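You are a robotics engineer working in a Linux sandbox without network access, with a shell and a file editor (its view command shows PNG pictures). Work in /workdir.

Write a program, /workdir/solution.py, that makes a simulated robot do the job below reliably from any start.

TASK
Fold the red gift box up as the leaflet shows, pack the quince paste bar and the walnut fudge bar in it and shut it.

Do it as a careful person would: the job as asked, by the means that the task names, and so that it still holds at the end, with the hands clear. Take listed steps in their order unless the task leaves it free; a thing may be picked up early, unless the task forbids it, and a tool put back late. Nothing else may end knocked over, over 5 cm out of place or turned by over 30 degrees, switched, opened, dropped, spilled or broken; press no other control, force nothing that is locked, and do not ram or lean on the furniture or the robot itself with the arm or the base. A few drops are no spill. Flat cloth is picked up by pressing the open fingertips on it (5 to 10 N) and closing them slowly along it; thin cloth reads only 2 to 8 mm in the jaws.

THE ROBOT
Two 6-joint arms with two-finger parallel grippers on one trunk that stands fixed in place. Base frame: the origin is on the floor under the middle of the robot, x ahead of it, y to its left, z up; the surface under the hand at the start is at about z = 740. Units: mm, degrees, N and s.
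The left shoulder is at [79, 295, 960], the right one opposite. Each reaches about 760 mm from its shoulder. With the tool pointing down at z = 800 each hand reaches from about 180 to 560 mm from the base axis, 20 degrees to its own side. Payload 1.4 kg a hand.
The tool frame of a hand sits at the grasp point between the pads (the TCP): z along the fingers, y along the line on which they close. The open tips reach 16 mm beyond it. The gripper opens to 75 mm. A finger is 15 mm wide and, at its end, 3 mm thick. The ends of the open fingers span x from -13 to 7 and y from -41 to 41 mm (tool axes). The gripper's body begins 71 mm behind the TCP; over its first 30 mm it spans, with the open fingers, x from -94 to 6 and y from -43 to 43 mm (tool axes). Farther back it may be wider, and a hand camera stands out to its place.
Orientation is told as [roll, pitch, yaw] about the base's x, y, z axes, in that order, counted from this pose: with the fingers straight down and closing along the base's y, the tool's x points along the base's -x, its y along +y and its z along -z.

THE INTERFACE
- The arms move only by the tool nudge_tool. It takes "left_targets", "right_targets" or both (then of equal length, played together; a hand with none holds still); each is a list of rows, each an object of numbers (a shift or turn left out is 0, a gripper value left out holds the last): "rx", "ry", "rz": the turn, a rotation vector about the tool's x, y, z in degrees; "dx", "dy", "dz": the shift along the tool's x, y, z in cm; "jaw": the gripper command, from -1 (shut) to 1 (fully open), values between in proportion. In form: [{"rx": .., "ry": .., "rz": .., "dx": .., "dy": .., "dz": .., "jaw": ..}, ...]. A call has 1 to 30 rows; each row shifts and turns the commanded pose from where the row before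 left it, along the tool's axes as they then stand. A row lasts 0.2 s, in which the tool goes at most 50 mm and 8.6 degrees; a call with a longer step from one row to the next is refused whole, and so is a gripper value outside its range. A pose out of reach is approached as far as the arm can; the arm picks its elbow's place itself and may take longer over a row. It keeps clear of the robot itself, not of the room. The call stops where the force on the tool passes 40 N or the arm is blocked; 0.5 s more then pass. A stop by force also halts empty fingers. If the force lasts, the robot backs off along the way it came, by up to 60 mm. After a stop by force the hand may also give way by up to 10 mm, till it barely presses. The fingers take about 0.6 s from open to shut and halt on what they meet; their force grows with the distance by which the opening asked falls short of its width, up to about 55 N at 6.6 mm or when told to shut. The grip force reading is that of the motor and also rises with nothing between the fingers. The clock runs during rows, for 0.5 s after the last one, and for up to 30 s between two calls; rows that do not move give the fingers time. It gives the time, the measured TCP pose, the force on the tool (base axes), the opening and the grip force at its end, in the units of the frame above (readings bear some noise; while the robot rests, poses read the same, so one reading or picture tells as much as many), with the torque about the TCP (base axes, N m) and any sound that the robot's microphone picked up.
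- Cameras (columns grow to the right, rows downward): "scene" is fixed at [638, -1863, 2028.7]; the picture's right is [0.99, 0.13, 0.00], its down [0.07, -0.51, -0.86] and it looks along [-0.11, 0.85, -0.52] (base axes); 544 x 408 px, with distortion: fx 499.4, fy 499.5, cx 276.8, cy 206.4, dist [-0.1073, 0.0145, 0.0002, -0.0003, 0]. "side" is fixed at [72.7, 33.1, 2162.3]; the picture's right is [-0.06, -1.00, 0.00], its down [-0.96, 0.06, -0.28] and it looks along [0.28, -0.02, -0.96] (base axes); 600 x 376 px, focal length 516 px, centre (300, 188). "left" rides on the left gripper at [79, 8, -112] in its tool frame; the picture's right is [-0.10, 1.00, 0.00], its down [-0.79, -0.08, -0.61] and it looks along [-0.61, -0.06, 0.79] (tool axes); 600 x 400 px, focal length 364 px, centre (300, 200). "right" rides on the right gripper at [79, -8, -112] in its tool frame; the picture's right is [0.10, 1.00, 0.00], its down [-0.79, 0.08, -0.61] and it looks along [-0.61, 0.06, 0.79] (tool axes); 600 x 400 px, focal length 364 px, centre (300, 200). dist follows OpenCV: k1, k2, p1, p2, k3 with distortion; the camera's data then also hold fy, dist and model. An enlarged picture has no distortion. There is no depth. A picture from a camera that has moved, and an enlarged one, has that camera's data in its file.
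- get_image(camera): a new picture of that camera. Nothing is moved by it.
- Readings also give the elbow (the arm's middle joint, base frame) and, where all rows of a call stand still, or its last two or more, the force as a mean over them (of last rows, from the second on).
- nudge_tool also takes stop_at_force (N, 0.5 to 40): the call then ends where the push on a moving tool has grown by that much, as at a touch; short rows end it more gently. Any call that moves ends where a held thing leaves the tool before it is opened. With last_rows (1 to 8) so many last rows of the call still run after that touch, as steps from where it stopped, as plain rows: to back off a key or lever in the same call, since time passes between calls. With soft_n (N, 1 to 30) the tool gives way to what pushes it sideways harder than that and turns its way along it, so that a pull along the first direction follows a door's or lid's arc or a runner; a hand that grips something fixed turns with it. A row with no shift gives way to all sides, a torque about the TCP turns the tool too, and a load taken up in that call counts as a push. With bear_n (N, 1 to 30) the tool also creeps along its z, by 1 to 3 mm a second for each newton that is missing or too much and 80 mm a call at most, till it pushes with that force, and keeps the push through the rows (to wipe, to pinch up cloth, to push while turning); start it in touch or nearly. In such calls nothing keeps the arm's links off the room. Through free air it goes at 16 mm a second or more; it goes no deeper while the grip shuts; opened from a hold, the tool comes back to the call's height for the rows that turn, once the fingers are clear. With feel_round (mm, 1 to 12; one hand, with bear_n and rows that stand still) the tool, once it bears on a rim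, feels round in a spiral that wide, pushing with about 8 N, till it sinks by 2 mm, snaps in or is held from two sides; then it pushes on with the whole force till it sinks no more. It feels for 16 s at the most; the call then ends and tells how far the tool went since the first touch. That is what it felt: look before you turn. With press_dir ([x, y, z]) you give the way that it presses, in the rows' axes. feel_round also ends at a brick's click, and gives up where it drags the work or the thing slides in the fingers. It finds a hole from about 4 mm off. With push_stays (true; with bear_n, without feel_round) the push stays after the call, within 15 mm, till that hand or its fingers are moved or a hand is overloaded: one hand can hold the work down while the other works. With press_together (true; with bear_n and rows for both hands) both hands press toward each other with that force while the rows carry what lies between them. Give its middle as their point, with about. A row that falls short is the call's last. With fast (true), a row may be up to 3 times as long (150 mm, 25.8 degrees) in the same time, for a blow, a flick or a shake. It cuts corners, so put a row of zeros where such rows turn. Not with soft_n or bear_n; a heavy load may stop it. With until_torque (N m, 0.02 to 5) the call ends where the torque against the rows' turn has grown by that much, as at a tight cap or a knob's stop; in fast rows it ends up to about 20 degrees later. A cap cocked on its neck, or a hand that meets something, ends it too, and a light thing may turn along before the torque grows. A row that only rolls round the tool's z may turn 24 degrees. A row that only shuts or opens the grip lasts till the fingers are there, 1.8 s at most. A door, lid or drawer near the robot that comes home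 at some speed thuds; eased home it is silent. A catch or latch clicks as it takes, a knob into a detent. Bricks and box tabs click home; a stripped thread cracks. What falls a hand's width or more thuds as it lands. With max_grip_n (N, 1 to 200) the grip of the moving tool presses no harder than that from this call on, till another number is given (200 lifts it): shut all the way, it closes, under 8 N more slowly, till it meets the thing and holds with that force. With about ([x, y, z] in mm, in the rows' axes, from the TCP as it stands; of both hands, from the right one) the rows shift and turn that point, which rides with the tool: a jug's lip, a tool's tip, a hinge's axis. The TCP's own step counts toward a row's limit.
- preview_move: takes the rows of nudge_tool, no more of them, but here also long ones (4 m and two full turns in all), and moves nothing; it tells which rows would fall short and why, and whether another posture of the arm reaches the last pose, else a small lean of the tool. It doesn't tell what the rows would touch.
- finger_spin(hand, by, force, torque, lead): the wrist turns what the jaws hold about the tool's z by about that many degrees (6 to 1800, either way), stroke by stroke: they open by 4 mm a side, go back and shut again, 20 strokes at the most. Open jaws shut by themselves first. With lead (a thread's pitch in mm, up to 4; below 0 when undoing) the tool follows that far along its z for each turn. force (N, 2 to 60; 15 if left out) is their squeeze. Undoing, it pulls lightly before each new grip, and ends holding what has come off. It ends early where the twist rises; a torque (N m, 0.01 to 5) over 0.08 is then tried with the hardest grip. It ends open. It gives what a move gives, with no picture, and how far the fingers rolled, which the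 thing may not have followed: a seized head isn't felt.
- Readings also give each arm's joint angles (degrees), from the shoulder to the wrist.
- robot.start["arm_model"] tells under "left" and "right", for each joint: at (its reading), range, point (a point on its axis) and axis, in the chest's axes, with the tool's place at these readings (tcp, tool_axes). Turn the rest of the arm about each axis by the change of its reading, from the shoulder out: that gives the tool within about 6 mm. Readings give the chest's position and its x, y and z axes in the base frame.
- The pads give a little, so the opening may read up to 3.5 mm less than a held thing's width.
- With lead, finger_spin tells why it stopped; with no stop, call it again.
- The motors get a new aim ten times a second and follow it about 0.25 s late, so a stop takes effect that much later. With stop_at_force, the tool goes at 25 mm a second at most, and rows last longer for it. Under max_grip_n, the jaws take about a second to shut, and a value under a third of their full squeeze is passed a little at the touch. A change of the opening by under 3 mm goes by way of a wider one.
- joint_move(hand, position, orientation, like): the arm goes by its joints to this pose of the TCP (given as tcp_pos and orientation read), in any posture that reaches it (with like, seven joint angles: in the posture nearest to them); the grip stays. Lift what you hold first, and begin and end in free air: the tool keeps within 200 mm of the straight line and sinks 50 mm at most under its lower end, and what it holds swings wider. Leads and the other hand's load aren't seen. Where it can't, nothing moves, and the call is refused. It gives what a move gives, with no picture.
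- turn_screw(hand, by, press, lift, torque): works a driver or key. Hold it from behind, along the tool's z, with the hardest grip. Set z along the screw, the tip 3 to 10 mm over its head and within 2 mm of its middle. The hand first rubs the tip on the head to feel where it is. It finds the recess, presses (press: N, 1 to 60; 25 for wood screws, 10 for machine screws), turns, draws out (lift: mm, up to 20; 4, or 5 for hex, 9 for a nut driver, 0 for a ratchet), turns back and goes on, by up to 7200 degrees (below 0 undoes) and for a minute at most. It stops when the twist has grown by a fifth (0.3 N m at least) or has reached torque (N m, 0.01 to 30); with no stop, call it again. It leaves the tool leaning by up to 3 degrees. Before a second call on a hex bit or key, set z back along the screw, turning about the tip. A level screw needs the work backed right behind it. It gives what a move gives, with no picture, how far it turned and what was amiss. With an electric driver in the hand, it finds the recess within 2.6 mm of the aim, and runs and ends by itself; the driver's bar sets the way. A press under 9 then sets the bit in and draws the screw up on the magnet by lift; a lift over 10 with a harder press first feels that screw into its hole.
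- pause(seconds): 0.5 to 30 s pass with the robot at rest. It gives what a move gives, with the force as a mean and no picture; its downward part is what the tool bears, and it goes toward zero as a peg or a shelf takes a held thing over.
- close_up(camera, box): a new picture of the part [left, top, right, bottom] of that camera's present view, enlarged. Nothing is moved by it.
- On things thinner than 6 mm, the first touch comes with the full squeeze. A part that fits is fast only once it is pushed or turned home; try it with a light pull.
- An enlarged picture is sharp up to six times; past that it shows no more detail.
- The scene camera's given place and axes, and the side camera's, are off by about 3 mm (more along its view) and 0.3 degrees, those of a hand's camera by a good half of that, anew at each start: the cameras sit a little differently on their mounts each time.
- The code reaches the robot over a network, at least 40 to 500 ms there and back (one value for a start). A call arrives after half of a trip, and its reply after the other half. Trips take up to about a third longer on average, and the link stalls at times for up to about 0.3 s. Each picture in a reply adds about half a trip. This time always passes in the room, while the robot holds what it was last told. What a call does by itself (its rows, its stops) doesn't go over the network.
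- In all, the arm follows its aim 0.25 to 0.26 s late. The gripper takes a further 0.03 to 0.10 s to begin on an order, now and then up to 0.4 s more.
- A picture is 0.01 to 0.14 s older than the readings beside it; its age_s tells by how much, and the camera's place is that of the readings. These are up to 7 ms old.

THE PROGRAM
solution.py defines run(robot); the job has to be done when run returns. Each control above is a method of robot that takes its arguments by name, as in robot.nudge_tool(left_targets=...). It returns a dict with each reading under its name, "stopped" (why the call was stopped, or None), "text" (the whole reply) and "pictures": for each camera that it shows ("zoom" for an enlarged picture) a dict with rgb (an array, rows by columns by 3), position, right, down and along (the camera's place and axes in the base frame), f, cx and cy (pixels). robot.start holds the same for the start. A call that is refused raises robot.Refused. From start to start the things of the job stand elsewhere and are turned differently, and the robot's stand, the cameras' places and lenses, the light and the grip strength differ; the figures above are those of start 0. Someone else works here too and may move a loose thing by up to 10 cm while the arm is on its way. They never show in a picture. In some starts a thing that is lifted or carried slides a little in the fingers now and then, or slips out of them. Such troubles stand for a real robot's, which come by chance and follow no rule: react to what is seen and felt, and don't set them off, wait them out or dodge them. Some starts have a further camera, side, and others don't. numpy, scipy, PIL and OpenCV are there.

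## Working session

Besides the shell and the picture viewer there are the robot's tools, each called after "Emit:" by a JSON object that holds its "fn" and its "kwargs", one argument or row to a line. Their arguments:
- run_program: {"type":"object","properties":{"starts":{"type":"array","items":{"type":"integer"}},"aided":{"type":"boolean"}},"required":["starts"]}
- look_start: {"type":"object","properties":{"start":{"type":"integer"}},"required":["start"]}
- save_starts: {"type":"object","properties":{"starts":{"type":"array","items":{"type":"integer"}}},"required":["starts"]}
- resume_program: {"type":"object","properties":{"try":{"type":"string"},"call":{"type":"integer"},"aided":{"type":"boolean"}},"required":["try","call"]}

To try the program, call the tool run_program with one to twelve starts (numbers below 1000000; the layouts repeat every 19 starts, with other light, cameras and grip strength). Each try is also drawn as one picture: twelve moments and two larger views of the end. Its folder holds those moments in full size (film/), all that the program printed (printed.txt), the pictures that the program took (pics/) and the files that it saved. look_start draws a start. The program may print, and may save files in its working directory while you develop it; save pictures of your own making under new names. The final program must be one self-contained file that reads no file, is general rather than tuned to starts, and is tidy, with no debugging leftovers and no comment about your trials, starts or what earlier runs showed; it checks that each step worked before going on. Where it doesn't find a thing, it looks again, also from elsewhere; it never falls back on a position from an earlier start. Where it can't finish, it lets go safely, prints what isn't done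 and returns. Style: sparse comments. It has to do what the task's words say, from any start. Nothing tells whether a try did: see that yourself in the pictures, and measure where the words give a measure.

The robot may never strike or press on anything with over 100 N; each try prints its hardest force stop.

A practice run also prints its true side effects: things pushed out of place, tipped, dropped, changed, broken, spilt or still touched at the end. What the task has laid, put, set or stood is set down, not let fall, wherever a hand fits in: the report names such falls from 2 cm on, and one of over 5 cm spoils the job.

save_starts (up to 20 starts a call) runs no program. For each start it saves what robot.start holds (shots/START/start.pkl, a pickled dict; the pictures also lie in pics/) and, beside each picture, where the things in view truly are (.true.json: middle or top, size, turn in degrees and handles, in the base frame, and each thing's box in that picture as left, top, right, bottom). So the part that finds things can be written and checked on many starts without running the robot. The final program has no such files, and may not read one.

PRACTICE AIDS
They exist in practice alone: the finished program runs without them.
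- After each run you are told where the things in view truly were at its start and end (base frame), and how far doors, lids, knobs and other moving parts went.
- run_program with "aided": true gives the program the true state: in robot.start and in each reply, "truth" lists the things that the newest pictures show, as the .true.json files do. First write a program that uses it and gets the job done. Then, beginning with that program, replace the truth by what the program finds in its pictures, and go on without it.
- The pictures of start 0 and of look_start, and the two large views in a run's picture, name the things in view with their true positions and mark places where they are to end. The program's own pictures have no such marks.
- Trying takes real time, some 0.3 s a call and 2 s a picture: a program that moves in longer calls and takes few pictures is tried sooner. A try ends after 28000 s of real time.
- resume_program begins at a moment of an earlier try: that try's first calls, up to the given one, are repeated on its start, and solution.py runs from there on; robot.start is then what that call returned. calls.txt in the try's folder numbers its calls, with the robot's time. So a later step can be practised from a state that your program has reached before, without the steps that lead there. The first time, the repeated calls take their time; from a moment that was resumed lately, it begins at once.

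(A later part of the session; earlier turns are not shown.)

```bash
cd /workdir; ls; wc -l dev/*.py; cat mk.sh; ls runs
```

```text
dev
look_truth.py
mk.sh
pics
runs
shots
solution.py
start0
  222 dev/arm.py
   66 dev/boxm.py
   38 dev/dry.py
   31 dev/e1.py
   19 dev/e10.py
   56 dev/e2.py
   25 dev/e3.py
   48 dev/e4.py
   22 dev/e5.py
   12 dev/e6.py
   28 dev/e7.py
   22 dev/e8.py
   34 dev/e9.py
   81 dev/exp.py
   77 dev/kin.py
   13 dev/lib.py
   13 dev/log.py
   20 dev/rect.py
   21 dev/sheet.py
   13 dev/t1.py
   23 dev/t10.py
   19 dev/t11.py
   19 dev/t12.py
    5 dev/t13.py
   11 dev/t14.py
   11 dev/t15.py
   24 dev/t2.py
   12 dev/t3.py
   55 dev/t4.py
   31 dev/t5.py
   21 dev/t6.py
    9 dev/t7.py
   13 dev/t8.py
   12 dev/t9.py
  149 dev/vis.py
 1275 total
# mk.sh eN START [RUN MARK]
python3 - "$@" <<'P'
import sys,glob,base64,zlib,pickle
a=sys.argv[1:]; st=''
if len(a)>2:
    f=glob.glob(f'runs/{int(a[2]):03d}_*/mark_{a[3]}.pkl')[0]; b=open(f,'rb').read(); st=base64.b64encode(zlib.compress(b)).decode(); print('resume',f.split('/')[1],'call',pickle.loads(b)['n'])
open('solution.py','w').write(f'STATE={st!r}\n'+''.join(open(f'dev/{n}.py').read() for n in ('log','kin','boxm','vis','arm','exp',a[0])))
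P
python3 dev/dry.py $2 2>&1 | uniq | tail -${TAIL:-30}
002_start0
003_start0
004_start16
005_start16
006_start16
007_start16
008_start16
010_start12
011_start12
012_start12
013_start12
014_start12
015_start12
016_start12
017_start12
018_start12
019_start12
020_start12
```

```bash
cd /workdir; cat dev/log.py dev/kin.py dev/boxm.py dev/arm.py
```

```text
import pickle as _pk, time as _time
class Logged:
    """dev only: records every call and reply"""
    def __init__(s, robot):
        s._r=robot; s.start=robot.start; s.Refused=robot.Refused; s.log=[('start',{},robot.start)]; s.t0=_time.time(); s.n=0
    def __getattr__(s,name):
        f=getattr(s._r,name)
        def g(**k):
            s.n+=1
            r=f(**k); s.log.append((name,k,r)); return r
        return g
    def save(s):
        _pk.dump(s.log,open('log.pkl','wb')); print('real time',round(_time.time()-s.t0,1),'calls',s.n)
import numpy as np
import cv2
from scipy.ndimage import map_coordinates
from scipy.optimize import least_squares
from scipy.spatial.transform import Rotation

DOWN = np.diag([-1.0, 1.0, -1.0])
REAL = [0, 1, 3, 4, 5, 6]


def vec(*a):
    return np.array(a, float)


def unit(v):
    v = np.asarray(v, float)
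    return v / np.linalg.norm(v)


def expm(w):
    return cv2.Rodrigues(np.asarray(w, float))[0]


def logm(R):
    return Rotation.from_matrix(R).as_rotvec()


def turn(axis, deg):
    return expm(unit(axis) * np.radians(deg))


def from_rpy(rpy):
    return Rotation.from_euler('xyz', rpy, degrees=True).as_matrix() @ DOWN


def to_rpy(R):
    return Rotation.from_matrix(R @ DOWN).as_euler('xyz', degrees=True)


class Chain:
    """Kinematics of one arm in the base frame; joint angles in radians."""

    def __init__(self, model, chest):
        self.q0 = np.radians(np.array(model['at'])[REAL])
        self.lo, self.hi = np.radians(np.array(model['range'])[REAL]).T
        self.points = np.array(model['point'])[REAL] + chest
        self.axes = [unit(a) for a in np.array(model['axis'])[REAL]]
        self.tcp = np.array(model['tcp']) + chest
        self.tool = Rotation.from_matrix(np.array(model['tool_axes']).T).as_matrix()

    def fk(self, q):
        R, t = np.eye(3), np.zeros(3)
        axes, points = [], []
        for a, c, d in zip(self.axes, self.points, q - self.q0):
            axes.append(R @ a)
            points.append(R @ c + t)
            E = expm(a * d)
            R, t = R @ E, t + R @ (c - E @ c)
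        p = R @ self.tcp + t
        axes, points = np.array(axes), np.array(points)
        J = np.hstack([np.cross(axes, p - points), axes]).T
        return p, R @ self.tool, J, points

    def ik(self, p, R, q, clip=True):
        q = np.array(q, float)
        w = vec(1, 1, 1, 200, 200, 200)
        for _ in range(40):
            p1, R1, J, _ = self.fk(q)
            e = np.r_[p - p1, logm(R @ R1.T)] * w
            if np.linalg.norm(e) < 0.01:
                break
            J = J * w[:, None]
            dq = np.linalg.solve(J.T @ J + 25 * np.eye(6), J.T @ e)
            q += dq * min(1, 0.5 / np.abs(dq).max())
            if clip:
                q = np.clip(q, self.lo, self.hi)
        return q, np.linalg.norm(e)


# The blank, in its own frame: u to the right, v towards the lid, w up from the table.
TABLE = 740.0
CARD = 2.6


def mirrored(half):
    return half + [(-u, v) for u, v in half[::-1]]


def blank_panels():
    """name: (parent, point on the crease, direction of the crease, outline)"""
    ear = [(84.9, 57.2), (131.6, 57.4), (135.3, 61.2), (135.3, 101.5), (110.3, 115.5), (84.9, 117.3)]
    wing = [(76.6, 122.5), (87.6, 124), (99.3, 129.5), (111, 138.8), (122.6, 151.8), (133.6, 167.1),
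            (133.6, 198.1), (76.6, 217.9)]
    panels = {
        'base': (None, (0, 0), (1, 0), mirrored([(88.3, -54.1), (88.3, 54.1)])),
        'front': ('base', (0, -54.1), (-1, 0), mirrored(
            [(4, -109), (9.3, -112.8), (11, -119.2), (86, -119.2), (86, -54.1)])),
        'back': ('base', (0, 54.1), (1, 0), mirrored([(86, 54.1), (86, 120)])),
        'lid': ('back', (0, 118.8), (1, 0), mirrored([(77.8, 118.8), (77.8, 225.1)])),
        'tuck': ('lid', (0, 223.9), (1, 0), mirrored(
            [(72.8, 223.9), (72.8, 261), (71.1, 269.6), (66.2, 276.9), (58.9, 281.8), (50.3, 283.5)])),
    }
    for s, n in ((1, 'R'), (-1, 'L')):
        for name, parent, at, outline in (
                ('fear', 'front', 84.9, [(u, -v) for u, v in ear[::-1]]),
                ('bear', 'back', 84.9, ear),
                ('wing', 'lid', 76.6, wing),
                ('outer', 'base', 88.3, [(88.3, -54.3), (99, -55.5), (154.6, -55.5), (154.6, 55.5), (99, 55.5), (88.3, 54.3)]),
                ('top', 'outer' + n, 153.4, [(153.4, -51.5), (160, -51.5), (160, 51.5), (153.4, 51.5)]),
                ('inner', 'top' + n, 160.0, [(160, -51.5), (223.7, -48.3), (223.7, 48.3), (160, 51.5)])):
            panels[name + n] = (parent, (s * at, 0), (0, -s), [(s * u, v) for u, v in outline[::s]])
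    return panels


PANELS = blank_panels()


def panel_poses(folds):
    """Turn and shift of each panel from the flat blank, for fold angles in degrees."""
    poses = {}
    for name, (parent, at, axis, _) in PANELS.items():
        R, t = poses[parent] if parent else (np.eye(3), np.zeros(3))
        angle = folds.get(name, 0)
        if angle:
            c, E = vec(*at, CARD / 2), turn((*axis, 0), angle)
            R, t = R @ E, t + R @ (c - E @ c)
        poses[name] = R, t
    return poses


def edge_samples(outline, step=4.0):
    points, along = [], []
    for a, b in zip(outline, outline[1:] + outline[:1]):
        a, b = vec(*a, 0), vec(*b, 0)
        n = int(round(np.linalg.norm(b - a) / step))
        for i in range(n):
            points.append(a + (b - a) * (i + 0.5) / n)
            along.append(unit(b - a))
    return np.array(points), np.array(along)


EDGES = {name: edge_samples(p[3]) for name, p in PANELS.items()}
CORNERS = {name: np.array([(u, v, w) for u, v in p[3] for w in (0, CARD)]) for name, p in PANELS.items()}


PLAY = np.radians([0.2, 0.0, 0.0, 0.12, 0.18, 0.18])
LAG = vec(0.1, 0.1, 0.1, 0.6, 0.6, 0.6)
MIDDLE = vec(400, 0, TABLE)
HAND = np.array([(x, y, -82, 12) for x in (-83, -44, -5) for y in (-32, 0, 32)]
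                + [(-44.5, 0, z, 31) for z in (-105, -135, -170)]
                + [(79, 0, -112, 20), (40, 0, -118, 9), (5, 0, -124, 9)], float)


class Failed(Exception):
    pass


class Arm:
    """One arm: its calibration, and the command that leads it through the joints' friction."""

    def __init__(self, name, start):
        self.name = name
        self.chain = Chain(start['arm_model'][name], vec(*start['chest position']))
        self.cal = np.zeros(18)
        self.band = np.radians([0.25, 1.15, 1.1, 1.2, 0.9, 0.8])
        self.side = np.zeros(6)
        self.jaw = 1.0
        self.read(start)
        self.aim = self.q.copy()
        self.sent = p, R = self.chain.fk(self.q)[:2]
        view = View(start['pictures'][name])
        self.mount = R.T @ (view.p - p), R.T @ view.R

    def read(self, reply):
        n = self.name
        q = np.radians(np.array(reply[n + '_joint angles'])[REAL])
        self.q = self.chain.ik(vec(*reply[n + '_tcp_pos']), from_rpy(reply[n + '_orientation']), q, False)[0]
        self.force = vec(*reply[n + '_wrist_force'])
        self.width = reply[n + '_width']

    def true(self, q, side=0.0, cal=None):
        cal = self.cal if cal is None else cal
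        p, R = self.chain.fk(q + np.radians(cal[:6]) - PLAY * side)[:2]
        E = expm(np.radians(cal[9:12]))
        return E @ (p - MIDDLE) + MIDDLE + cal[6:9], E @ R

    def pose(self):
        return self.true(self.q, self.side)

    def camera(self, q, side=0.0, cal=None):
        cal = self.cal if cal is None else cal
        p, R = self.true(q, side, cal)
        return p + R @ (self.mount[0] + cal[12:15]), R @ self.mount[1] @ expm(np.radians(cal[15:]))

    def aimed(self, eye, at, roll=0.0):
        """The tool pose that puts the camera at `eye`, looking at `at`."""
        z = unit(at - eye)
        x = unit(np.cross(vec(0, 0, 1), z))
        R = np.c_[x, np.cross(z, x), z] @ turn((0, 0, 1), roll) @ self.mount[1].T
        return eye - R @ self.mount[0], R

    def joints(self, p, R, near):
        E, off = expm(np.radians(self.cal[9:12])), np.radians(self.cal[:6])
        q = self.chain.ik(E.T @ (p - MIDDLE - self.cal[6:9]) + MIDDLE, E.T @ R, near + off, False)
        return q[0] - off, q[1]

    def solve(self, p, R):
        """Joints for a true pose, elbow up, whatever the present posture."""
        q = self.joints(p, R, np.radians([25, 30, 95, 45, 90, 0]))[0]
        q[5] = (q[5] + np.pi) % (2 * np.pi) - np.pi
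        return self.joints(p, R, q)

    def balls(self, q):
        """Spheres (x, y, z, radius) round the hand without its fingertips, its camera and the forearm."""
        p, R = self.true(q)
        points = self.chain.fk(q)[3]
        points = points + (p + R @ vec(-44.5, 0, -131) - points[5])
        out = [np.c_[p + HAND[:, :3] @ R.T, HAND[:, 3]], np.r_[points[4], 42], np.r_[points[3], 42]]
        out += [np.r_[points[3] + (points[2] - points[3]) * s, 40] for s in (0.2, 0.4, 0.6, 0.8, 1)]
        return np.vstack(out)

    def room(self, q):
        return np.degrees(np.minimum(q - self.chain.lo, self.chain.hi - q).min())

    def row(self, q):
        """The next row, which takes the joints to q."""
        self.side = np.clip(self.side + (q - self.aim) / np.radians(0.25), -1, 1)
        lead, self.aim = LAG * (q - self.aim), q
        qc = np.clip(q + (self.band + PLAY) * self.side + lead, self.chain.lo + 0.01, self.chain.hi - 0.01)
        p, R = self.chain.fk(qc)[:2]
        p0, R0 = self.sent
        d, w = R0.T @ (p - p0), logm(R0.T @ R)
        k = min(1, 48 / max(np.linalg.norm(d), 1e-9), 0.147 / max(np.linalg.norm(w), 1e-9))
        self.sent = p0 + R0 @ d * k, R0 @ expm(w * k)
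        values = np.r_[d * k / 10, np.degrees(w * k), self.jaw]
        return dict(zip(('dx', 'dy', 'dz', 'rx', 'ry', 'rz', 'jaw'), map(float, values)))


def between(a, b, s):
    return a[0] + (b[0] - a[0]) * s, a[1] @ expm(logm(a[1].T @ b[1]) * s)


class Rig:
    def __init__(self, robot):
        self.robot = robot
        self.left, self.right = Arm('left', robot.start), Arm('right', robot.start)
        self.arms = self.left, self.right
        self.last = robot.start

    def take(self, reply):
        self.last = reply
        for arm in self.arms:
            arm.read(reply)
        return reply

    def jump(self, arm, p, R):
        q = arm.joints(p, R, arm.q)[0]
        p, R = arm.chain.fk(q)[:2]
        self.take(self.robot.joint_move(hand=arm.name, position=p.tolist(), orientation=to_rpy(R).tolist()))
        arm.aim, arm.sent, arm.side = q, (p, R), np.zeros(6)

    def play(self, rows, **options):
        for i in range(0, len(next(iter(rows.values()))), 30):
            reply = self.take(self.robot.nudge_tool(
                **{arm.name + '_targets': r[i:i + 30] for arm, r in rows.items()}, **options))
            if reply['stopped']:
                raise Failed(reply['stopped'])
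            if 'out of reach' in reply['text']:
                raise Failed([l for l in reply['text'].split('\n') if 'out of reach' in l][0])
        return reply

    def move(self, paths, speed=120.0, rest=1, **options):
        """Leads each arm through its list of true poses; the lists are played together."""
        rows = {arm: [] for arm in paths}
        here = {arm: arm.true(arm.aim) for arm in paths}
        for goals in zip(*paths.values()):
            goals = dict(zip(paths, goals))
            n = 1
            for arm, goal in goals.items():
                way = np.linalg.norm(goal[0] - here[arm][0]) / (0.2 * speed)
                twist = np.degrees(np.linalg.norm(logm(here[arm][1].T @ goal[1]))) / min(7.0, 0.12 * speed)
                n = max(n, int(np.ceil(max(way, twist) - 0.05)))
            for arm, goal in goals.items():
                for i in range(n):
                    q, miss = arm.joints(*between(here[arm], goal, (i + 1) / n), arm.aim)
                    if miss > 1 or arm.room(q) < 0:
                        print('REACH', arm.name, goal[0].round(), miss, np.degrees(q).round())
                    balls = arm.balls(q)
                    if (balls[:, 2] - balls[:, 3]).min() < TABLE:
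                        raise Failed('low %s %s' % (arm.name, goal[0].round()))
                    rows[arm].append(arm.row(q))
                here[arm] = goal
        for arm in paths:
            rows[arm] += [arm.row(arm.aim) for _ in range(rest)]
        return self.play(rows, **options)

    def swing(self, goals, speed=250.0, rest=1):
        """Takes the arms through free air to true poses, straight in the joints' space."""
        ends = {arm: arm.solve(*goal) for arm, goal in goals.items()}
        n = 1
        for arm, (q, miss) in ends.items():
            if miss > 1 or arm.room(q) < 0:
                print('REACH', arm.name, goals[arm][0].round(), miss, np.degrees(q).round())
            poses = [arm.true(arm.aim + (q - arm.aim) * s) for s in np.linspace(0, 1, 11)]
            for a, b in zip(poses, poses[1:]):
                n = max(n, 10 * np.linalg.norm(b[0] - a[0]) / (0.18 * speed), 10 * np.degrees(np.linalg.norm(logm(a[1].T @ b[1]))) / 7.5)
        steps = np.linspace(0, 1, int(np.ceil(n)) + 1)[1:].tolist() + [1] * rest
        return self.play({arm: [arm.row(q0 + (q - q0) * s) for q0 in [arm.aim] for s in steps] for arm, (q, _) in ends.items()})

    def look(self, arm):
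        view = View(self.robot.get_image(camera=arm.name)['pictures'][arm.name])
        R = view.R @ arm.mount[1].T
        view.arm, view.side = arm, arm.side.copy()
        view.q = arm.chain.ik(view.p - R @ arm.mount[0], R, arm.q, False)[0]
        view.p, view.R = arm.camera(view.q, view.side)
        return view


CAL_SPREAD = vec(3, 3, 3, 4, 3, 3, 12, 12, 12, 1, 1, 1, 1.7, 1.7, 1.7, 0.2, 0.2, 0.2)


def sight(view, box):
    """The camera's pose in the flat blank's frame, from the blank's outline; None if it isn't seen well."""
    box, shifts, close = fit_box([view], box, dict(x=40, y=40, yaw=10), (25, 5), (40, 30, 20, 12, 8, 5, 3, 3))
    if sum(close.values()) >= 110:
        return box.local(view.p + shifts[0, :3]), box.R.T @ expm(np.radians(shifts[0, 3:])) @ view.R


def calibrate(sights, box, spread=(30, 30, 3)):
    """Fits both arms' errors and the blank's place to the sights. Returns the blank and each sight's miss."""
    arms = list(dict.fromkeys(view.arm for view, _ in sights))

    def unpack(x):
        return (box.but(**{n: box[n] + d * s for n, d, s in zip(('x', 'y', 'yaw'), x, spread)}),
                dict(zip(arms, x[3:].reshape(-1, 18) * CAL_SPREAD)))

    def errors(x):
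        model, cals = unpack(x)
        out = []
        for view, (p, R) in sights:
            p1, R1 = view.arm.camera(view.q, view.side, cals[view.arm])
            p2, R2 = model.at(*p), model.R @ R
            out.append(np.r_[p1 - p2 + (R1 - R2)[:, 2] * 160, np.degrees(logm(R1 @ R2.T)) * 4])
        return np.r_[np.ravel(out), 0.7 * x]

    fit = least_squares(errors, np.zeros(3 + 18 * len(arms)))
    box, cals = unpack(fit.x)
    for arm in arms:
        arm.cal = cals[arm]
    return box, np.linalg.norm(fit.fun[:6 * len(sights)].reshape(-1, 6), axis=1)


SURVEY = [(65, 90, 35, 380), (15, 75, -70, 290), (50, 112, 70, 290), (55, 66, -60, 290), (15, 103, 0, 270), (52, 66, 45, 290)]


def survey_joints(arm, at, wrist, distance):
    """Joints with the given wrist angles that put `at` in the middle of the picture, the hand well off the table."""
    def miss(q):
        p, R = arm.camera(np.r_[q, np.radians(wrist)])
        return p + R[:, 2] * distance - at
    while True:
        q = np.r_[least_squares(miss, np.radians([25, 20, 100])).x, np.radians(wrist)]
        if arm.true(q)[0][2] > TABLE + 85 or distance > 500:
            return q
        distance += 10
```

```bash
cd /workdir; cat dev/vis.py dev/exp.py dev/e10.py dev/dry.py
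```

```text
class Box:
    """Where the box lies and how far each crease is folded."""

    def __init__(self, x, y, yaw, **folds):
        self.state = dict(x=x, y=y, yaw=yaw, **folds)
        self.R, self.t = turn((0, 0, 1), yaw), vec(x, y, TABLE)

    def __getitem__(self, name):
        return self.state.get(name, 0.0)

    def but(self, **changes):
        return Box(**{**self.state, **changes})

    def at(self, u, v, w=0.0):
        return self.R @ vec(u, v, w) + self.t

    def local(self, p):
        return (p - self.t) @ self.R

    def panels(self):
        return {name: (self.R @ R, self.R @ t + self.t) for name, (R, t) in panel_poses(self.state).items()}


class View:
    """A picture without distortion and its camera's pose."""

    def __init__(self, picture):
        self.f, self.c = picture['f'], vec(picture['cx'], picture['cy'])
        self.rgb = picture['rgb']
        if 'dist' in picture:
            K = np.array([[self.f, 0, self.c[0] - 0.5], [0, picture['fy'], self.c[1] - 0.5], [0, 0, 1]])
            self.rgb = cv2.undistort(self.rgb, K, np.array(picture['dist'], float))
        self.p = vec(*picture['position'])
        self.R = Rotation.from_matrix(np.c_[picture['right'], picture['down'], picture['along']]).as_matrix()
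        smooth = cv2.GaussianBlur(self.rgb.astype(np.float32), (0, 0), 0.7)
        self.light = smooth.mean(2)
        self.red = (smooth[..., 0] - smooth[..., 1:].max(2)) / (smooth[..., 0] + 15)
        card = self.red > 0.5
        self.bright = np.median(self.light[card]) * 1.1 if card.sum() > 50 else 50.0

    def project(self, X, shift=None):
        p, R = self.p, self.R
        if shift is not None:
            p, R = p + shift[:3], expm(np.radians(shift[3:])) @ R
        d = (X - p) @ R
        return self.f * d[..., :2] / np.maximum(d[..., 2:], 5.0) + self.c

    def sample(self, image, x, outside=np.nan):
        return map_coordinates(image, [x[..., 1] - 0.5, x[..., 0] - 0.5], order=1, cval=outside)

    def evidence(self):
        """1 on red card, -1 on what is light and not red, 0 on what may be a hand."""
        return np.float32(self.red > 0.42) - np.float32((self.red < 0.3) & (self.light > self.bright))

    def silhouette(self, box, shift=None):
        mask = np.zeros(self.red.shape, np.uint8)
        for name, (R, t) in box.panels().items():
            x = self.project(CORNERS[name] @ R.T + t, shift)
            cv2.fillConvexPoly(mask, cv2.convexHull(np.int32(np.clip(x - 0.5, -2e4, 2e4) * 8)), 1, shift=3)
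        return mask

    def matches(self, box, shift, reach):
        """For points on the model's outline, the nearest step from red to light along the normal."""
        mask, found = self.silhouette(box, shift), {}
        steps = np.arange(-reach - 4, reach + 4.01, 0.5)
        for name, (R, t) in box.panels().items():
            P, T = EDGES[name]
            N = np.cross(T, (0, 0, 1))
            x, ahead, out, top = (self.project((P + d) @ R.T + t, shift) for d in (0, T, N, vec(0, 0, CARD)))
            n = (ahead - x)[:, ::-1] * (-1, 1)
            n *= (np.sign(((out - x) * n).sum(1)) / (np.linalg.norm(n, axis=1) + 1e-9))[:, None]
            upper = (((top - x) * n).sum(1) > 0)[:, None]
            x, P = np.where(upper, top, x), P + upper * vec(0, 0, CARD)
            free = (self.sample(mask, x + 2.5 * n, 1) == 0) & (self.sample(mask, x + 5 * n, 1) == 0)
            P, x, n = P[free], x[free], n[free]
            line = x[:, None] + steps[:, None] * n[:, None]
            red, light = self.sample(self.red, line), self.sample(self.light, line)
            step = ((red[:, 7:-8] > 0.4) & (red[:, 8:-7] <= 0.4) & (red[:, 15:] < 0.28)
                    & (light[:, 15:] > self.bright))
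            i = np.flatnonzero(step.any(1))
            if len(i):
                k = np.where(step[i], np.abs(steps[7:-8]), 1e9).argmin(1) + 7
                offset = steps[k] + 0.5 * (red[i, k] - 0.4) / (red[i, k] - red[i, k + 1])
                found[name] = P[i], n[i], x[i] + offset[:, None] * n[i]
        return found


def fit_box(views, box, free, slack, reaches):
    """Fits the box's `free` values (name: spread) and each camera's pose (spread `slack`) to the outline.

    Returns the box, the cameras' shifts and the number of close edge points on each panel."""
    names = list(free)
    spread = np.r_[list(free.values()), np.repeat(np.array(slack * len(views), float), 3)]
    x = np.zeros(len(spread))

    def unpack(x):
        x = x * spread
        return box.but(**{n: box[n] + d for n, d in zip(names, x)}), x[len(names):].reshape(-1, 6)

    def errors(x):
        model, shifts = unpack(x)
        poses = model.panels()
        return [(name, ((view.project(P @ poses[name][0].T + poses[name][1], shift) - to) * n).sum(1))
                for view, shift, found in zip(views, shifts, seen) for name, (P, n, to) in found.items()]

    for reach in reaches:
        model, shifts = unpack(x)
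        seen = [view.matches(model, shift, reach) for view, shift in zip(views, shifts)]
        if not any(seen):
            return box, unpack(x * 0)[1], {}
        scale = max(reach / 5, 0.7)
        for _ in range(3):
            e = np.concatenate([e for _, e in errors(x)])
            J = np.array([np.concatenate([e for _, e in errors(x + d)]) - e for d in np.eye(len(x)) * 1e-4]).T * 1e4
            w = 0.3 / (scale ** 2 + e ** 2)
            x = x - np.linalg.solve(J.T @ (J * w[:, None]) + np.eye(len(x)), J.T @ (w * e) + x)
    close = {}
    for name, e in errors(x):
        close[name] = close.get(name, 0) + int((np.abs(e) < 1.5).sum())
    return *unpack(x), close


GRID = 4.0


def table_grid(w=0.0):
    x, y = np.meshgrid(np.arange(0, 1100, GRID), np.arange(-800, 800, GRID))
    return np.dstack([x, y, np.full_like(x, TABLE + w)])


def search_blank(views):
    """The flat blank's rough place, by template, and the share of it that shows red."""
    grid = table_grid(CARD)
    seen = [view.sample(view.evidence(), view.project(grid), 0) for view in views]
    score = np.float32(np.max(seen, 0) + 0.3 * np.minimum(np.min(seen, 0), 0) * (np.max(seen, 0) <= 0))
    best = 0.0, None
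    for yaw in range(-180, 180, 5):
        shape = np.zeros((161, 161), np.float32)
        for panel in PANELS.values():
            outline = np.array(panel[3]) @ turn((0, 0, 1), yaw)[:2, :2].T
            cv2.fillPoly(shape, [np.int32(np.round(outline / GRID + 80))], 1)
        kernel = 2 * shape - cv2.dilate(shape, np.ones((9, 9)))
        _, top, _, (i, j) = cv2.minMaxLoc(cv2.filter2D(score, -1, kernel, borderType=cv2.BORDER_CONSTANT))
        top /= np.abs(kernel).sum()
        if top > best[0]:
            best = top, Box(*grid[j, i, :2], yaw)
    return best[1], best[0]


np.set_printoptions(precision=1,suppress=True,linewidth=170)
SHORT={'front wall':'front','back wall':'back','lid':'lid','tuck flap':'tuck'}
for _s,_n in (('left','L'),('right','R')):
    for _a,_b in (('front ear','fear'),('back ear','bear'),('lid wing','wing'),('outer wall','outer'),('wall top','top'),('inner wall','inner')): SHORT[_s+' '+_a]=_b+_n
def truth(r):
    out={}
    for t in r.get('truth',[]):
        if t['name']=='red gift box': out['box']=(t['centre'],t['yaw'],t['tilt'])
        elif 'now' in t: out[SHORT[t['name'][13:]]]=t['now']
        elif 'bar' in t['name']: out[t['name'].split()[0]]=(t['centre'],t['yaw'])
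    return out
def tool(z,x):
    z=unit(z); x=unit(vec(*x)-z*(z@vec(*x))); return np.c_[x,np.cross(z,x),z]
def run(robot):
    robot=Logged(robot)
    try: go(robot)
    finally: robot.save()
DRY=False
class X:
    """experiment helper: works in the true box frame"""
    def __init__(s,robot):
        s.robot=robot; s.T={}
        if STATE:
            import base64,zlib
            d=_pk.loads(zlib.decompress(base64.b64decode(STATE))); now=robot.start
            for c in d['start']['pictures'].values(): c['rgb']=np.zeros((8,8,3),'u1')
            robot.start=d['start']; s.rig=Rig(robot); s.T=d['T']; robot.n=d['n']
            for a in s.rig.arms: a.__dict__.update(d[a.name])
        else: s.rig=Rig(robot)
        s.L,s.R=s.rig.arms; s.off={a:vec(0,0,16) for a in s.rig.arms}
        s.upd(robot.start); s.frame()
        take=s.rig.take
        def tk(r): s.upd(r); return take(r)
        s.rig.take=tk
    def mark(s,name):
        st={k:v for k,v in s.robot.start.items() if k not in('truth','pictures','text')}
        st['pictures']={c:{k:v for k,v in p.items() if k!='rgb'} for c,p in s.robot.start['pictures'].items()}
        d=dict(start=st,T=s.T,n=s.robot.n,**{a.name:{k:getattr(a,k) for k in('cal','side','jaw','aim','sent','q')} for a in s.rig.arms})
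        _pk.dump(d,open(f'mark_{name}.pkl','wb')); print('MARK',name,s.robot.n)
    def home(s):
        for a,k in ((s.L,1),(s.R,-1)): s.rig.jump(a,vec(330,k*300,930),DOWN)
    def survey(s):
        s.home(); c,y,_=s.T['box']; box=Box(c[0],c[1],y); S=[]
        for a,k in ((s.L,1),(s.R,-1)):
            for *w,d in SURVEY:
                q=survey_joints(a,box.at(0,20),w,d); P=a.true(q)
                if DRY: print('== survey',a.name,P[0],np.degrees(q))
                s.rig.swing({a:P},rest=3)
                if DRY: continue
                v=s.rig.look(a); t=sight(v,box)
                if t: S.append((v,t))
                else: print('no sight',a.name,w)
            s.rig.swing({a:(vec(330,k*300,930),DOWN)})
        if not DRY:
            b,m=calibrate(S,box,(.3,.3,.3)); print('cal',b.state,m,[a.cal.round(2).tolist() for a in s.rig.arms])
    def upd(s,r):
        s.T.update(truth(r))
    def frame(s):
        if 'box' in s.T: c,y,_=s.T['box']; s.B=turn([0,0,1],y); s.b=vec(c[0],c[1],740)
    def W(s,u,v,w): return s.B@vec(u,v,w)+s.b
    def tool(s,z,x): return tool(s.B@vec(*z),s.B@vec(*x))
    def P(s,a,uvw,Rt): return s.W(*uvw)-Rt@s.off[a],Rt
    def mv(s,a,pts,Rt,speed=120,tag=None,**k):
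        s.rig.move({a:[s.P(a,p,Rt) for p in pts]},speed,**k)
        if tag is not None: s.st(a,tag)
    def go(s,a,pt,Rt,**k): s.rig.swing({a:s.P(a,pt,Rt)},**k)
    def st(s,a,tag=''):
        p,Rt=a.pose(); tip=s.B.T@(p+Rt@s.off[a]-s.b); p2,R2=a.true(a.aim); t2=s.B.T@(p2+R2@s.off[a]-s.b)
        snd=[l for l in s.rig.last.get('text','').split('\n') if 'sound' in l or 'click' in l or 'heard' in l]
        print(tag,a.name[0],s.robot.n,'tip',tip.round(),'err',(t2-tip).round(),'F',(s.B.T@a.force).round(),'|',s.state(),*snd)
    def state(s):
        return ' '.join(f'{k}={v:.0f}' for k,v in s.T.items() if k not in('quince','walnut','box') and abs(v)>1.5)+' box %d,%d,%d %d %d'%(*s.T['box'][0],*s.T['box'][1:])
    def look(s,c=(0,0,20),w=220,cam='side'):
        c0=s.robot.start['pictures'][cam]; d=s.W(*c)-c0['position']; z=d@c0['along']
        x=c0['cx']+c0['f']*(d@c0['right'])/z; y=c0['cy']+c0['f']*(d@c0['down'])/z; w=w*c0['f']/z
        W,H=(600,376) if cam=='side' else (544,408)
        s.upd(s.robot.close_up(camera=cam,box=[max(0,int(x-w)),max(0,int(y-.66*w)),min(W,int(x+w)),min(H,int(y+.66*w))])); print('   look',s.state())
    def pause(s,t,a,tag=''):
        s.rig.take(s.robot.pause(seconds=t)); s.st(a,f'{tag} +{t}s')
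def go(robot):
    x=X(robot); L,R=x.L,x.R; rig=x.rig; x.frame()
    x.look((-100,0,0),170)
    Rr=x.tool((-.1,0.2,-1),(0,-1,0)); R.jaw=-1
    x.go(L,(-236,0,60),x.tool((0.2,0.1,-1),(0,-1,0)))
    x.go(R,(30,0,60),Rr); x.mv(R,[(30,0,10),(30,0,-28)],Rr,60,'press')
    def arc(r,th,pre): th=np.radians(th); return (-88.3-(r-pre)*np.cos(th),0,(r-pre*.3)*np.sin(th))
    for tilt,depth,pre in ((.2,-12,25),(.45,-12,25),(0,-12,30),(.2,-8,40)):
        x.frame(); Rl=x.tool((tilt,0.0,-1),(0,-1,0)); L.jaw=1
        s=np.sign(Rl[:,1]@x.B[:,0]); x.off[L]=vec(0,-s*37.5,16)
        print('==',tilt,depth,pre)
        x.mv(L,[(-231,0,40),(-231,0,8),(-231,0,depth)],Rl,70,'down')
        x.mv(L,[(-224+pre,0,depth)],Rl,40,'in')
        for th in (2,6,12,20,30):
            x.mv(L,[arc(135,th,pre)],Rl,30,th)
            if th>5 and x.T['outerL']<1.5: break
        else:
            x.mv(L,[arc(135,30,0),arc(135,30,-20)],Rl,50,'off'); x.pause(5,L); x.mark('set'); return
        x.mv(L,[(-240,0,60)],Rl,100)
"""dry run of solution.py against a kinematic stand-in: prints reach warnings and clearances"""
import pickle,sys,numpy as np,builtins,os
ns={}; exec(open('solution.py').read(),ns)
st=pickle.load(open(f'shots/{sys.argv[1]}/start.pkl','rb'))
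import json,glob
st['truth']=[t for f in glob.glob(f'shots/{sys.argv[1]}/pics/*.true.json') for t in json.load(open(f))['things']]
class Fake:
    class Refused(Exception): pass
    def __init__(s):
        s.start=st; s.r={k:v for k,v in st.items() if k not in('pictures','truth')}; s.t=0
        s.ch={h:ns['Chain'](st['arm_model'][h],np.array(st['chest position'])) for h in ('left','right')}
        s.pose={h:(np.array(st[h+'_tcp_pos']),ns['from_rpy'](st[h+'_orientation'])) for h in s.ch}; s.q={h:s.ch[h].q0 for h in s.ch}
        s.arms={h:ns['Arm'](h,st) for h in s.ch}
        if ns['STATE']:
            import base64,zlib
            d=pickle.loads(zlib.decompress(base64.b64decode(ns['STATE'])))
            for h in s.ch: s.q[h]=d[h]['aim']; s.put(h,*d[h]['sent']); s.arms[h].cal=d[h]['cal']
    def put(s,h,p,R):
        s.pose[h]=p,R; s.q[h]=s.ch[h].ik(p,R,s.q[h])[0]; q=np.degrees(s.q[h])
        s.r.update({h+'_tcp_pos':list(p),h+'_orientation':list(ns['to_rpy'](R)),h+'_joint angles':list(np.insert(q,2,0))})
    def joint_move(s,hand,position,orientation,**k):
        s.put(hand,np.array(position),ns['from_rpy'](orientation)); return dict(s.r)
    def nudge_tool(s,left_targets=None,right_targets=None,**k):
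        m=1e9
        for i in range(len(left_targets or right_targets)):
            for h,rows in (('left',left_targets),('right',right_targets)):
                if rows:
                    r=rows[i];p,R=s.pose[h]; s.put(h,p+R@np.array([r.get(k,0) for k in('dx','dy','dz')])*10,R@ns['expm'](np.radians([r.get(k,0) for k in('rx','ry','rz')])))
            a,b=[s.arms[h].balls(s.q[h]) for h in s.ch]
            m=min(m,(np.linalg.norm(a[:,None,:3]-b[None,:,:3],axis=2)-a[:,None,3]-b[None,:,3]).min()); s.t+=.2
        s.t+=.7
        if m<10: builtins.print('ARMS CLOSE',round(m),np.round(s.pose['left'][0]),np.round(s.pose['right'][0]))
        return dict(s.r)
    def get_image(s,camera,**k): s.t+=.3; return dict(stopped=None,pictures={camera:st['pictures'][camera]})
    def close_up(s,camera,**k): s.t+=.3; return dict(stopped=None,pictures={'zoom':st['pictures'][camera]})
    def pause(s,seconds): s.t+=seconds; return dict(s.r)
ns['print']=lambda *a: builtins.print(*a) if (len(sys.argv)>2 or str(a[0]).startswith(('REACH','=='))) else None
ns['DRY']=True; f=Fake(); os.chdir('/tmp'); ns['run'](f); print('sim time',f.t)
```

View /workdir/start0/pics/000_side.png

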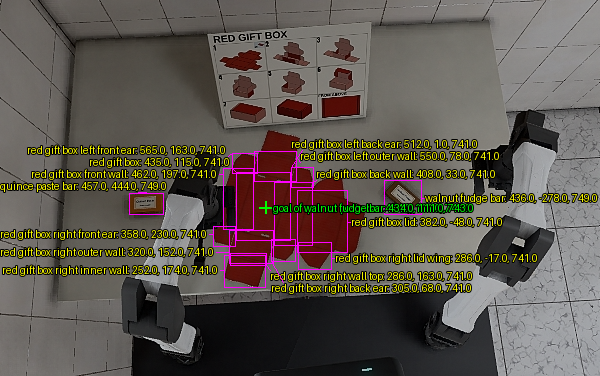

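View /workdir/start0/pics/000_scene.png

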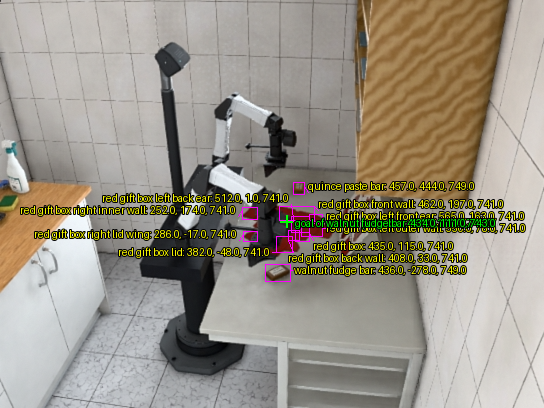

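```bash
cd /workdir; cat dev/t15.py dev/sheet.py dev/lib.py; ls pics runs/020_start12 runs/020_start12/*/ | head -80; cat runs/020_start12/printed.txt
```

```text
from t12 import *
np.set_printoptions(precision=2)
l10=sheet.load(10); rows=[]
for logs in (l10+sheet.load(20)[1:], l10+sheet.load(11)[1:], l10+sheet.load(14)[1:21]+sheet.load(18)[1:]):
    st=logs[0][2]; ch={h:Chain(st['arm_model'][h],vec(*st['chest position'])) for h in ('left','right')}
    for i,h,Q,q0,q,F in trace(logs):
        r=logs[i][2]; J=ch[h].fk(q)[2]; tau=J[:3].T@F/1000+J[3:].T@vec(*r[h+'_wrist_torque'])
        if np.abs(Q[-1]-Q[-2]).max()<np.radians(1.5): rows.append(np.r_[Q[-1]-q,tau])
D=np.array(rows); print(len(D))
for j in range(6):
    A=np.c_[D[:,j],np.ones(len(D))]; c=np.linalg.lstsq(A,-D[:,6+j],rcond=None)[0]; print(j,c,(A@c+D[:,6+j]).std(),np.degrees(abs(D[:,j]).max()))
import pickle,sys,numpy as np,cv2
def load(run):
    import glob
    return pickle.load(open(glob.glob(f'/workdir/runs/{int(run):03d}_*')[0]+'/log.pkl','rb'))
def pics(log):
    return [(i,c,p) for i,(n,k,r) in enumerate(log) if i for c,p in r.get('pictures',{}).items()]
def sheet(items,name,cols=3,size=(600,400),gain=1.0):
    rows=(len(items)+cols-1)//cols
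    W=np.zeros((rows*size[1],cols*size[0],3),'u1')
    for j,(t,im) in enumerate(items):
        s=min(size[0]/im.shape[1],size[1]/im.shape[0]); im=cv2.resize(im,None,fx=s,fy=s,interpolation=cv2.INTER_AREA)[:size[1],:size[0]]
        im=np.clip(im*float(gain),0,255).astype('u1')
        cv2.putText(im,str(t),(4,16),0,.55,(0,255,255),2)
        W[j//cols*size[1]:j//cols*size[1]+im.shape[0],j%cols*size[0]:j%cols*size[0]+im.shape[1]]=im
    cv2.imwrite(f'/workdir/pics/{name}.png',W[...,::-1])
if __name__=='__main__':
    log=load(sys.argv[1]); P=pics(log)
    sel=eval('P['+sys.argv[2]+']') if len(sys.argv)>2 else P
    cols=int(sys.argv[3]) if len(sys.argv)>3 else 3
    w=int(sys.argv[4]) if len(sys.argv)>4 else 600
    sheet([(f'{i} {c}',p['rgb']) for i,c,p in sel],'s',cols,(w,w*2//3),1.2); print(len(P))
import sys,pickle,json,glob,time
sys.path.insert(0,'/workdir/dev'); import sheet
for _f in ('kin','boxm','vis','arm'): exec(compile(open(f'/workdir/dev/{_f}.py').read(),_f,'exec'))
np.set_printoptions(precision=1,suppress=True,linewidth=170)
def shot(s):
    st=pickle.load(open(f'/workdir/shots/{s}/start.pkl','rb'))
    return st,{t['name']:t for f in glob.glob(f'/workdir/shots/{s}/pics/*.true.json') for t in json.load(open(f))['things']}
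def overlay(view,box,shift=None):
    im=view.rgb.copy()
    for n,(R,t) in box.panels().items():
        x=view.project(np.array([(u,v,CARD/2) for u,v in PANELS[n][3]])@R.T+t,shift)
        cv2.polylines(im,[np.int32(np.clip(x-.5,-2e4,2e4)*8)],True,(0,255,0),1,cv2.LINE_AA,3)
    return im
pics:
blank.png
leaf.png
rect.png
s.png
sides0.png
sides1.png
sides2.png

runs/020_start12:
calls.txt
film
film.png
log.pkl
mark_set.pkl
pics
printed.txt
solution.py

runs/020_start12/film/:
00_81s.png
01_87s.png
02_92s.png
03_92s.png
04_97s.png
05_104s.png
06_112s.png
07_118s.png
08_125s.png
09_125s.png
10_137s.png
11_137s.png

runs/020_start12/pics/:
062_zoom.json
062_zoom.png
063_zoom.json
063_zoom.png
   look  box 442,104,741 -94 0
press r 53 tip [25. -0. -0.] err [  5.   0. -28.] F [ 3. -3. 12.] |  box 442,104,741 -94 0
== 0.2 -12 25
down l 54 tip [-232.    3.   -3.] err [ 1. -3. -9.] F [-1. -0.  8.] |  box 442,104,741 -94 0
in l 55 tip [-227.    4.   -3.] err [28. -4. -9.] F [-5.  5.  4.] |  box 442,104,741 -94 0
2 l 56 tip [-221.    2.    3.] err [22. -2.  2.] F [-4.  1. -3.] | outerL=2 box 442,104,741 -94 0
6 l 57 tip [-220.    2.   12.] err [22. -2.  1.] F [-4. -1. -2.] | innerL=2 topL=2 outerL=4 box 442,104,741 -94 0
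12 l 58 tip [-218.    2.   25.] err [22. -2.  2.] F [-2. -1. -3.] | innerL=4 topL=5 outerL=7 box 442,104,741 -94 0
20 l 59 tip [-198.   -4.   41.] err [6. 4. 3.] F [-0. -0. -2.] |  box 442,104,741 -94 0
== 0.45 -12 25
down l 61 tip [-233.    3.   -2.] err [  2.  -3. -10.] F [ 0. -2.  8.] |  box 442,104,741 -94 0
in l 62 tip [-227.    4.   -2.] err [ 28.  -4. -10.] F [-8.  4.  6.] |  box 442,104,741 -94 0
2 l 63 tip [-221.    4.    1.] err [23. -4.  3.] F [-4. -0. -2.] |  box 442,104,741 -94 0
6 l 64 tip [-221.    4.    9.] err [23. -4.  5.] F [-5.  1. -2.] | innerL=2 topL=2 outerL=2 box 442,104,741 -94 0
12 l 65 tip [-196.   -4.   23.] err [0. 4. 4.] F [-1.  0. -2.] |  box 442,104,741 -94 0
== 0 -12 30
down l 67 tip [-233.    2.   -1.] err [  2.  -2. -11.] F [-1. -0.  9.] |  box 442,104,741 -94 0
in l 68 tip [-229.    2.    6.] err [ 35.  -2. -18.] F [-8. -1. 11.] |  box 442,104,741 -94 0
2 l 69 tip [-197.   -2.    6.] err [ 4.  2. -2.] F [-1.  0. -2.] |  box 442,104,741 -94 0
6 l 70 tip [-197.   -4.   11.] err [5. 4. 2.] F [ 0. -1. -2.] |  box 442,104,741 -94 0
== 0.2 -8 40
down l 72 tip [-232.    3.   -3.] err [ 1. -3. -5.] F [-0.  1.  7.] |  box 442,104,741 -94 0
in l 73 tip [-220.    4.   -2.] err [36. -4. -6.] F [-9.  5.  3.] |  box 442,104,741 -94 0
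2 l 74 tip [-220.    4.    2.] err [37. -4.  2.] F [-8.  0. -3.] | outerL=2 box 442,104,741 -94 0
6 l 75 tip [-219.    4.   12.] err [36. -4.  1.] F [-7.  1. -2.] | innerL=4 topL=4 outerL=3 box 442,104,741 -94 0
12 l 76 tip [-215.    4.   27.] err [34. -4. -1.] F [-7. -0. -1.] | innerL=10 topL=11 outerL=3 box 442,104,741 -94 0
20 l 77 tip [-207.    4.   44.] err [30. -4. -2.] F [-6. -1. -1.] | innerL=15 topL=17 outerL=6 box 442,104,741 -94 0
30 l 78 tip [-188.    2.   62.] err [17. -2. -0.] F [-3. -0. -1.] | innerL=14 topL=40 outerL=7 box 442,104,741 -94 0
off l 79 tip [-223.   -2.   71.] err [ 1.  2. -0.] F [ 1. -4. -0.] | topL=15 box 443,104,741 -94 0
 +5s l 80 tip [-224.   -2.   71.] err [ 1.  2. -0.] F [ 1. -4. -0.] | topL=15 box 443,104,741 -94 0
MARK set 80
real time 109.8 calls 80
```

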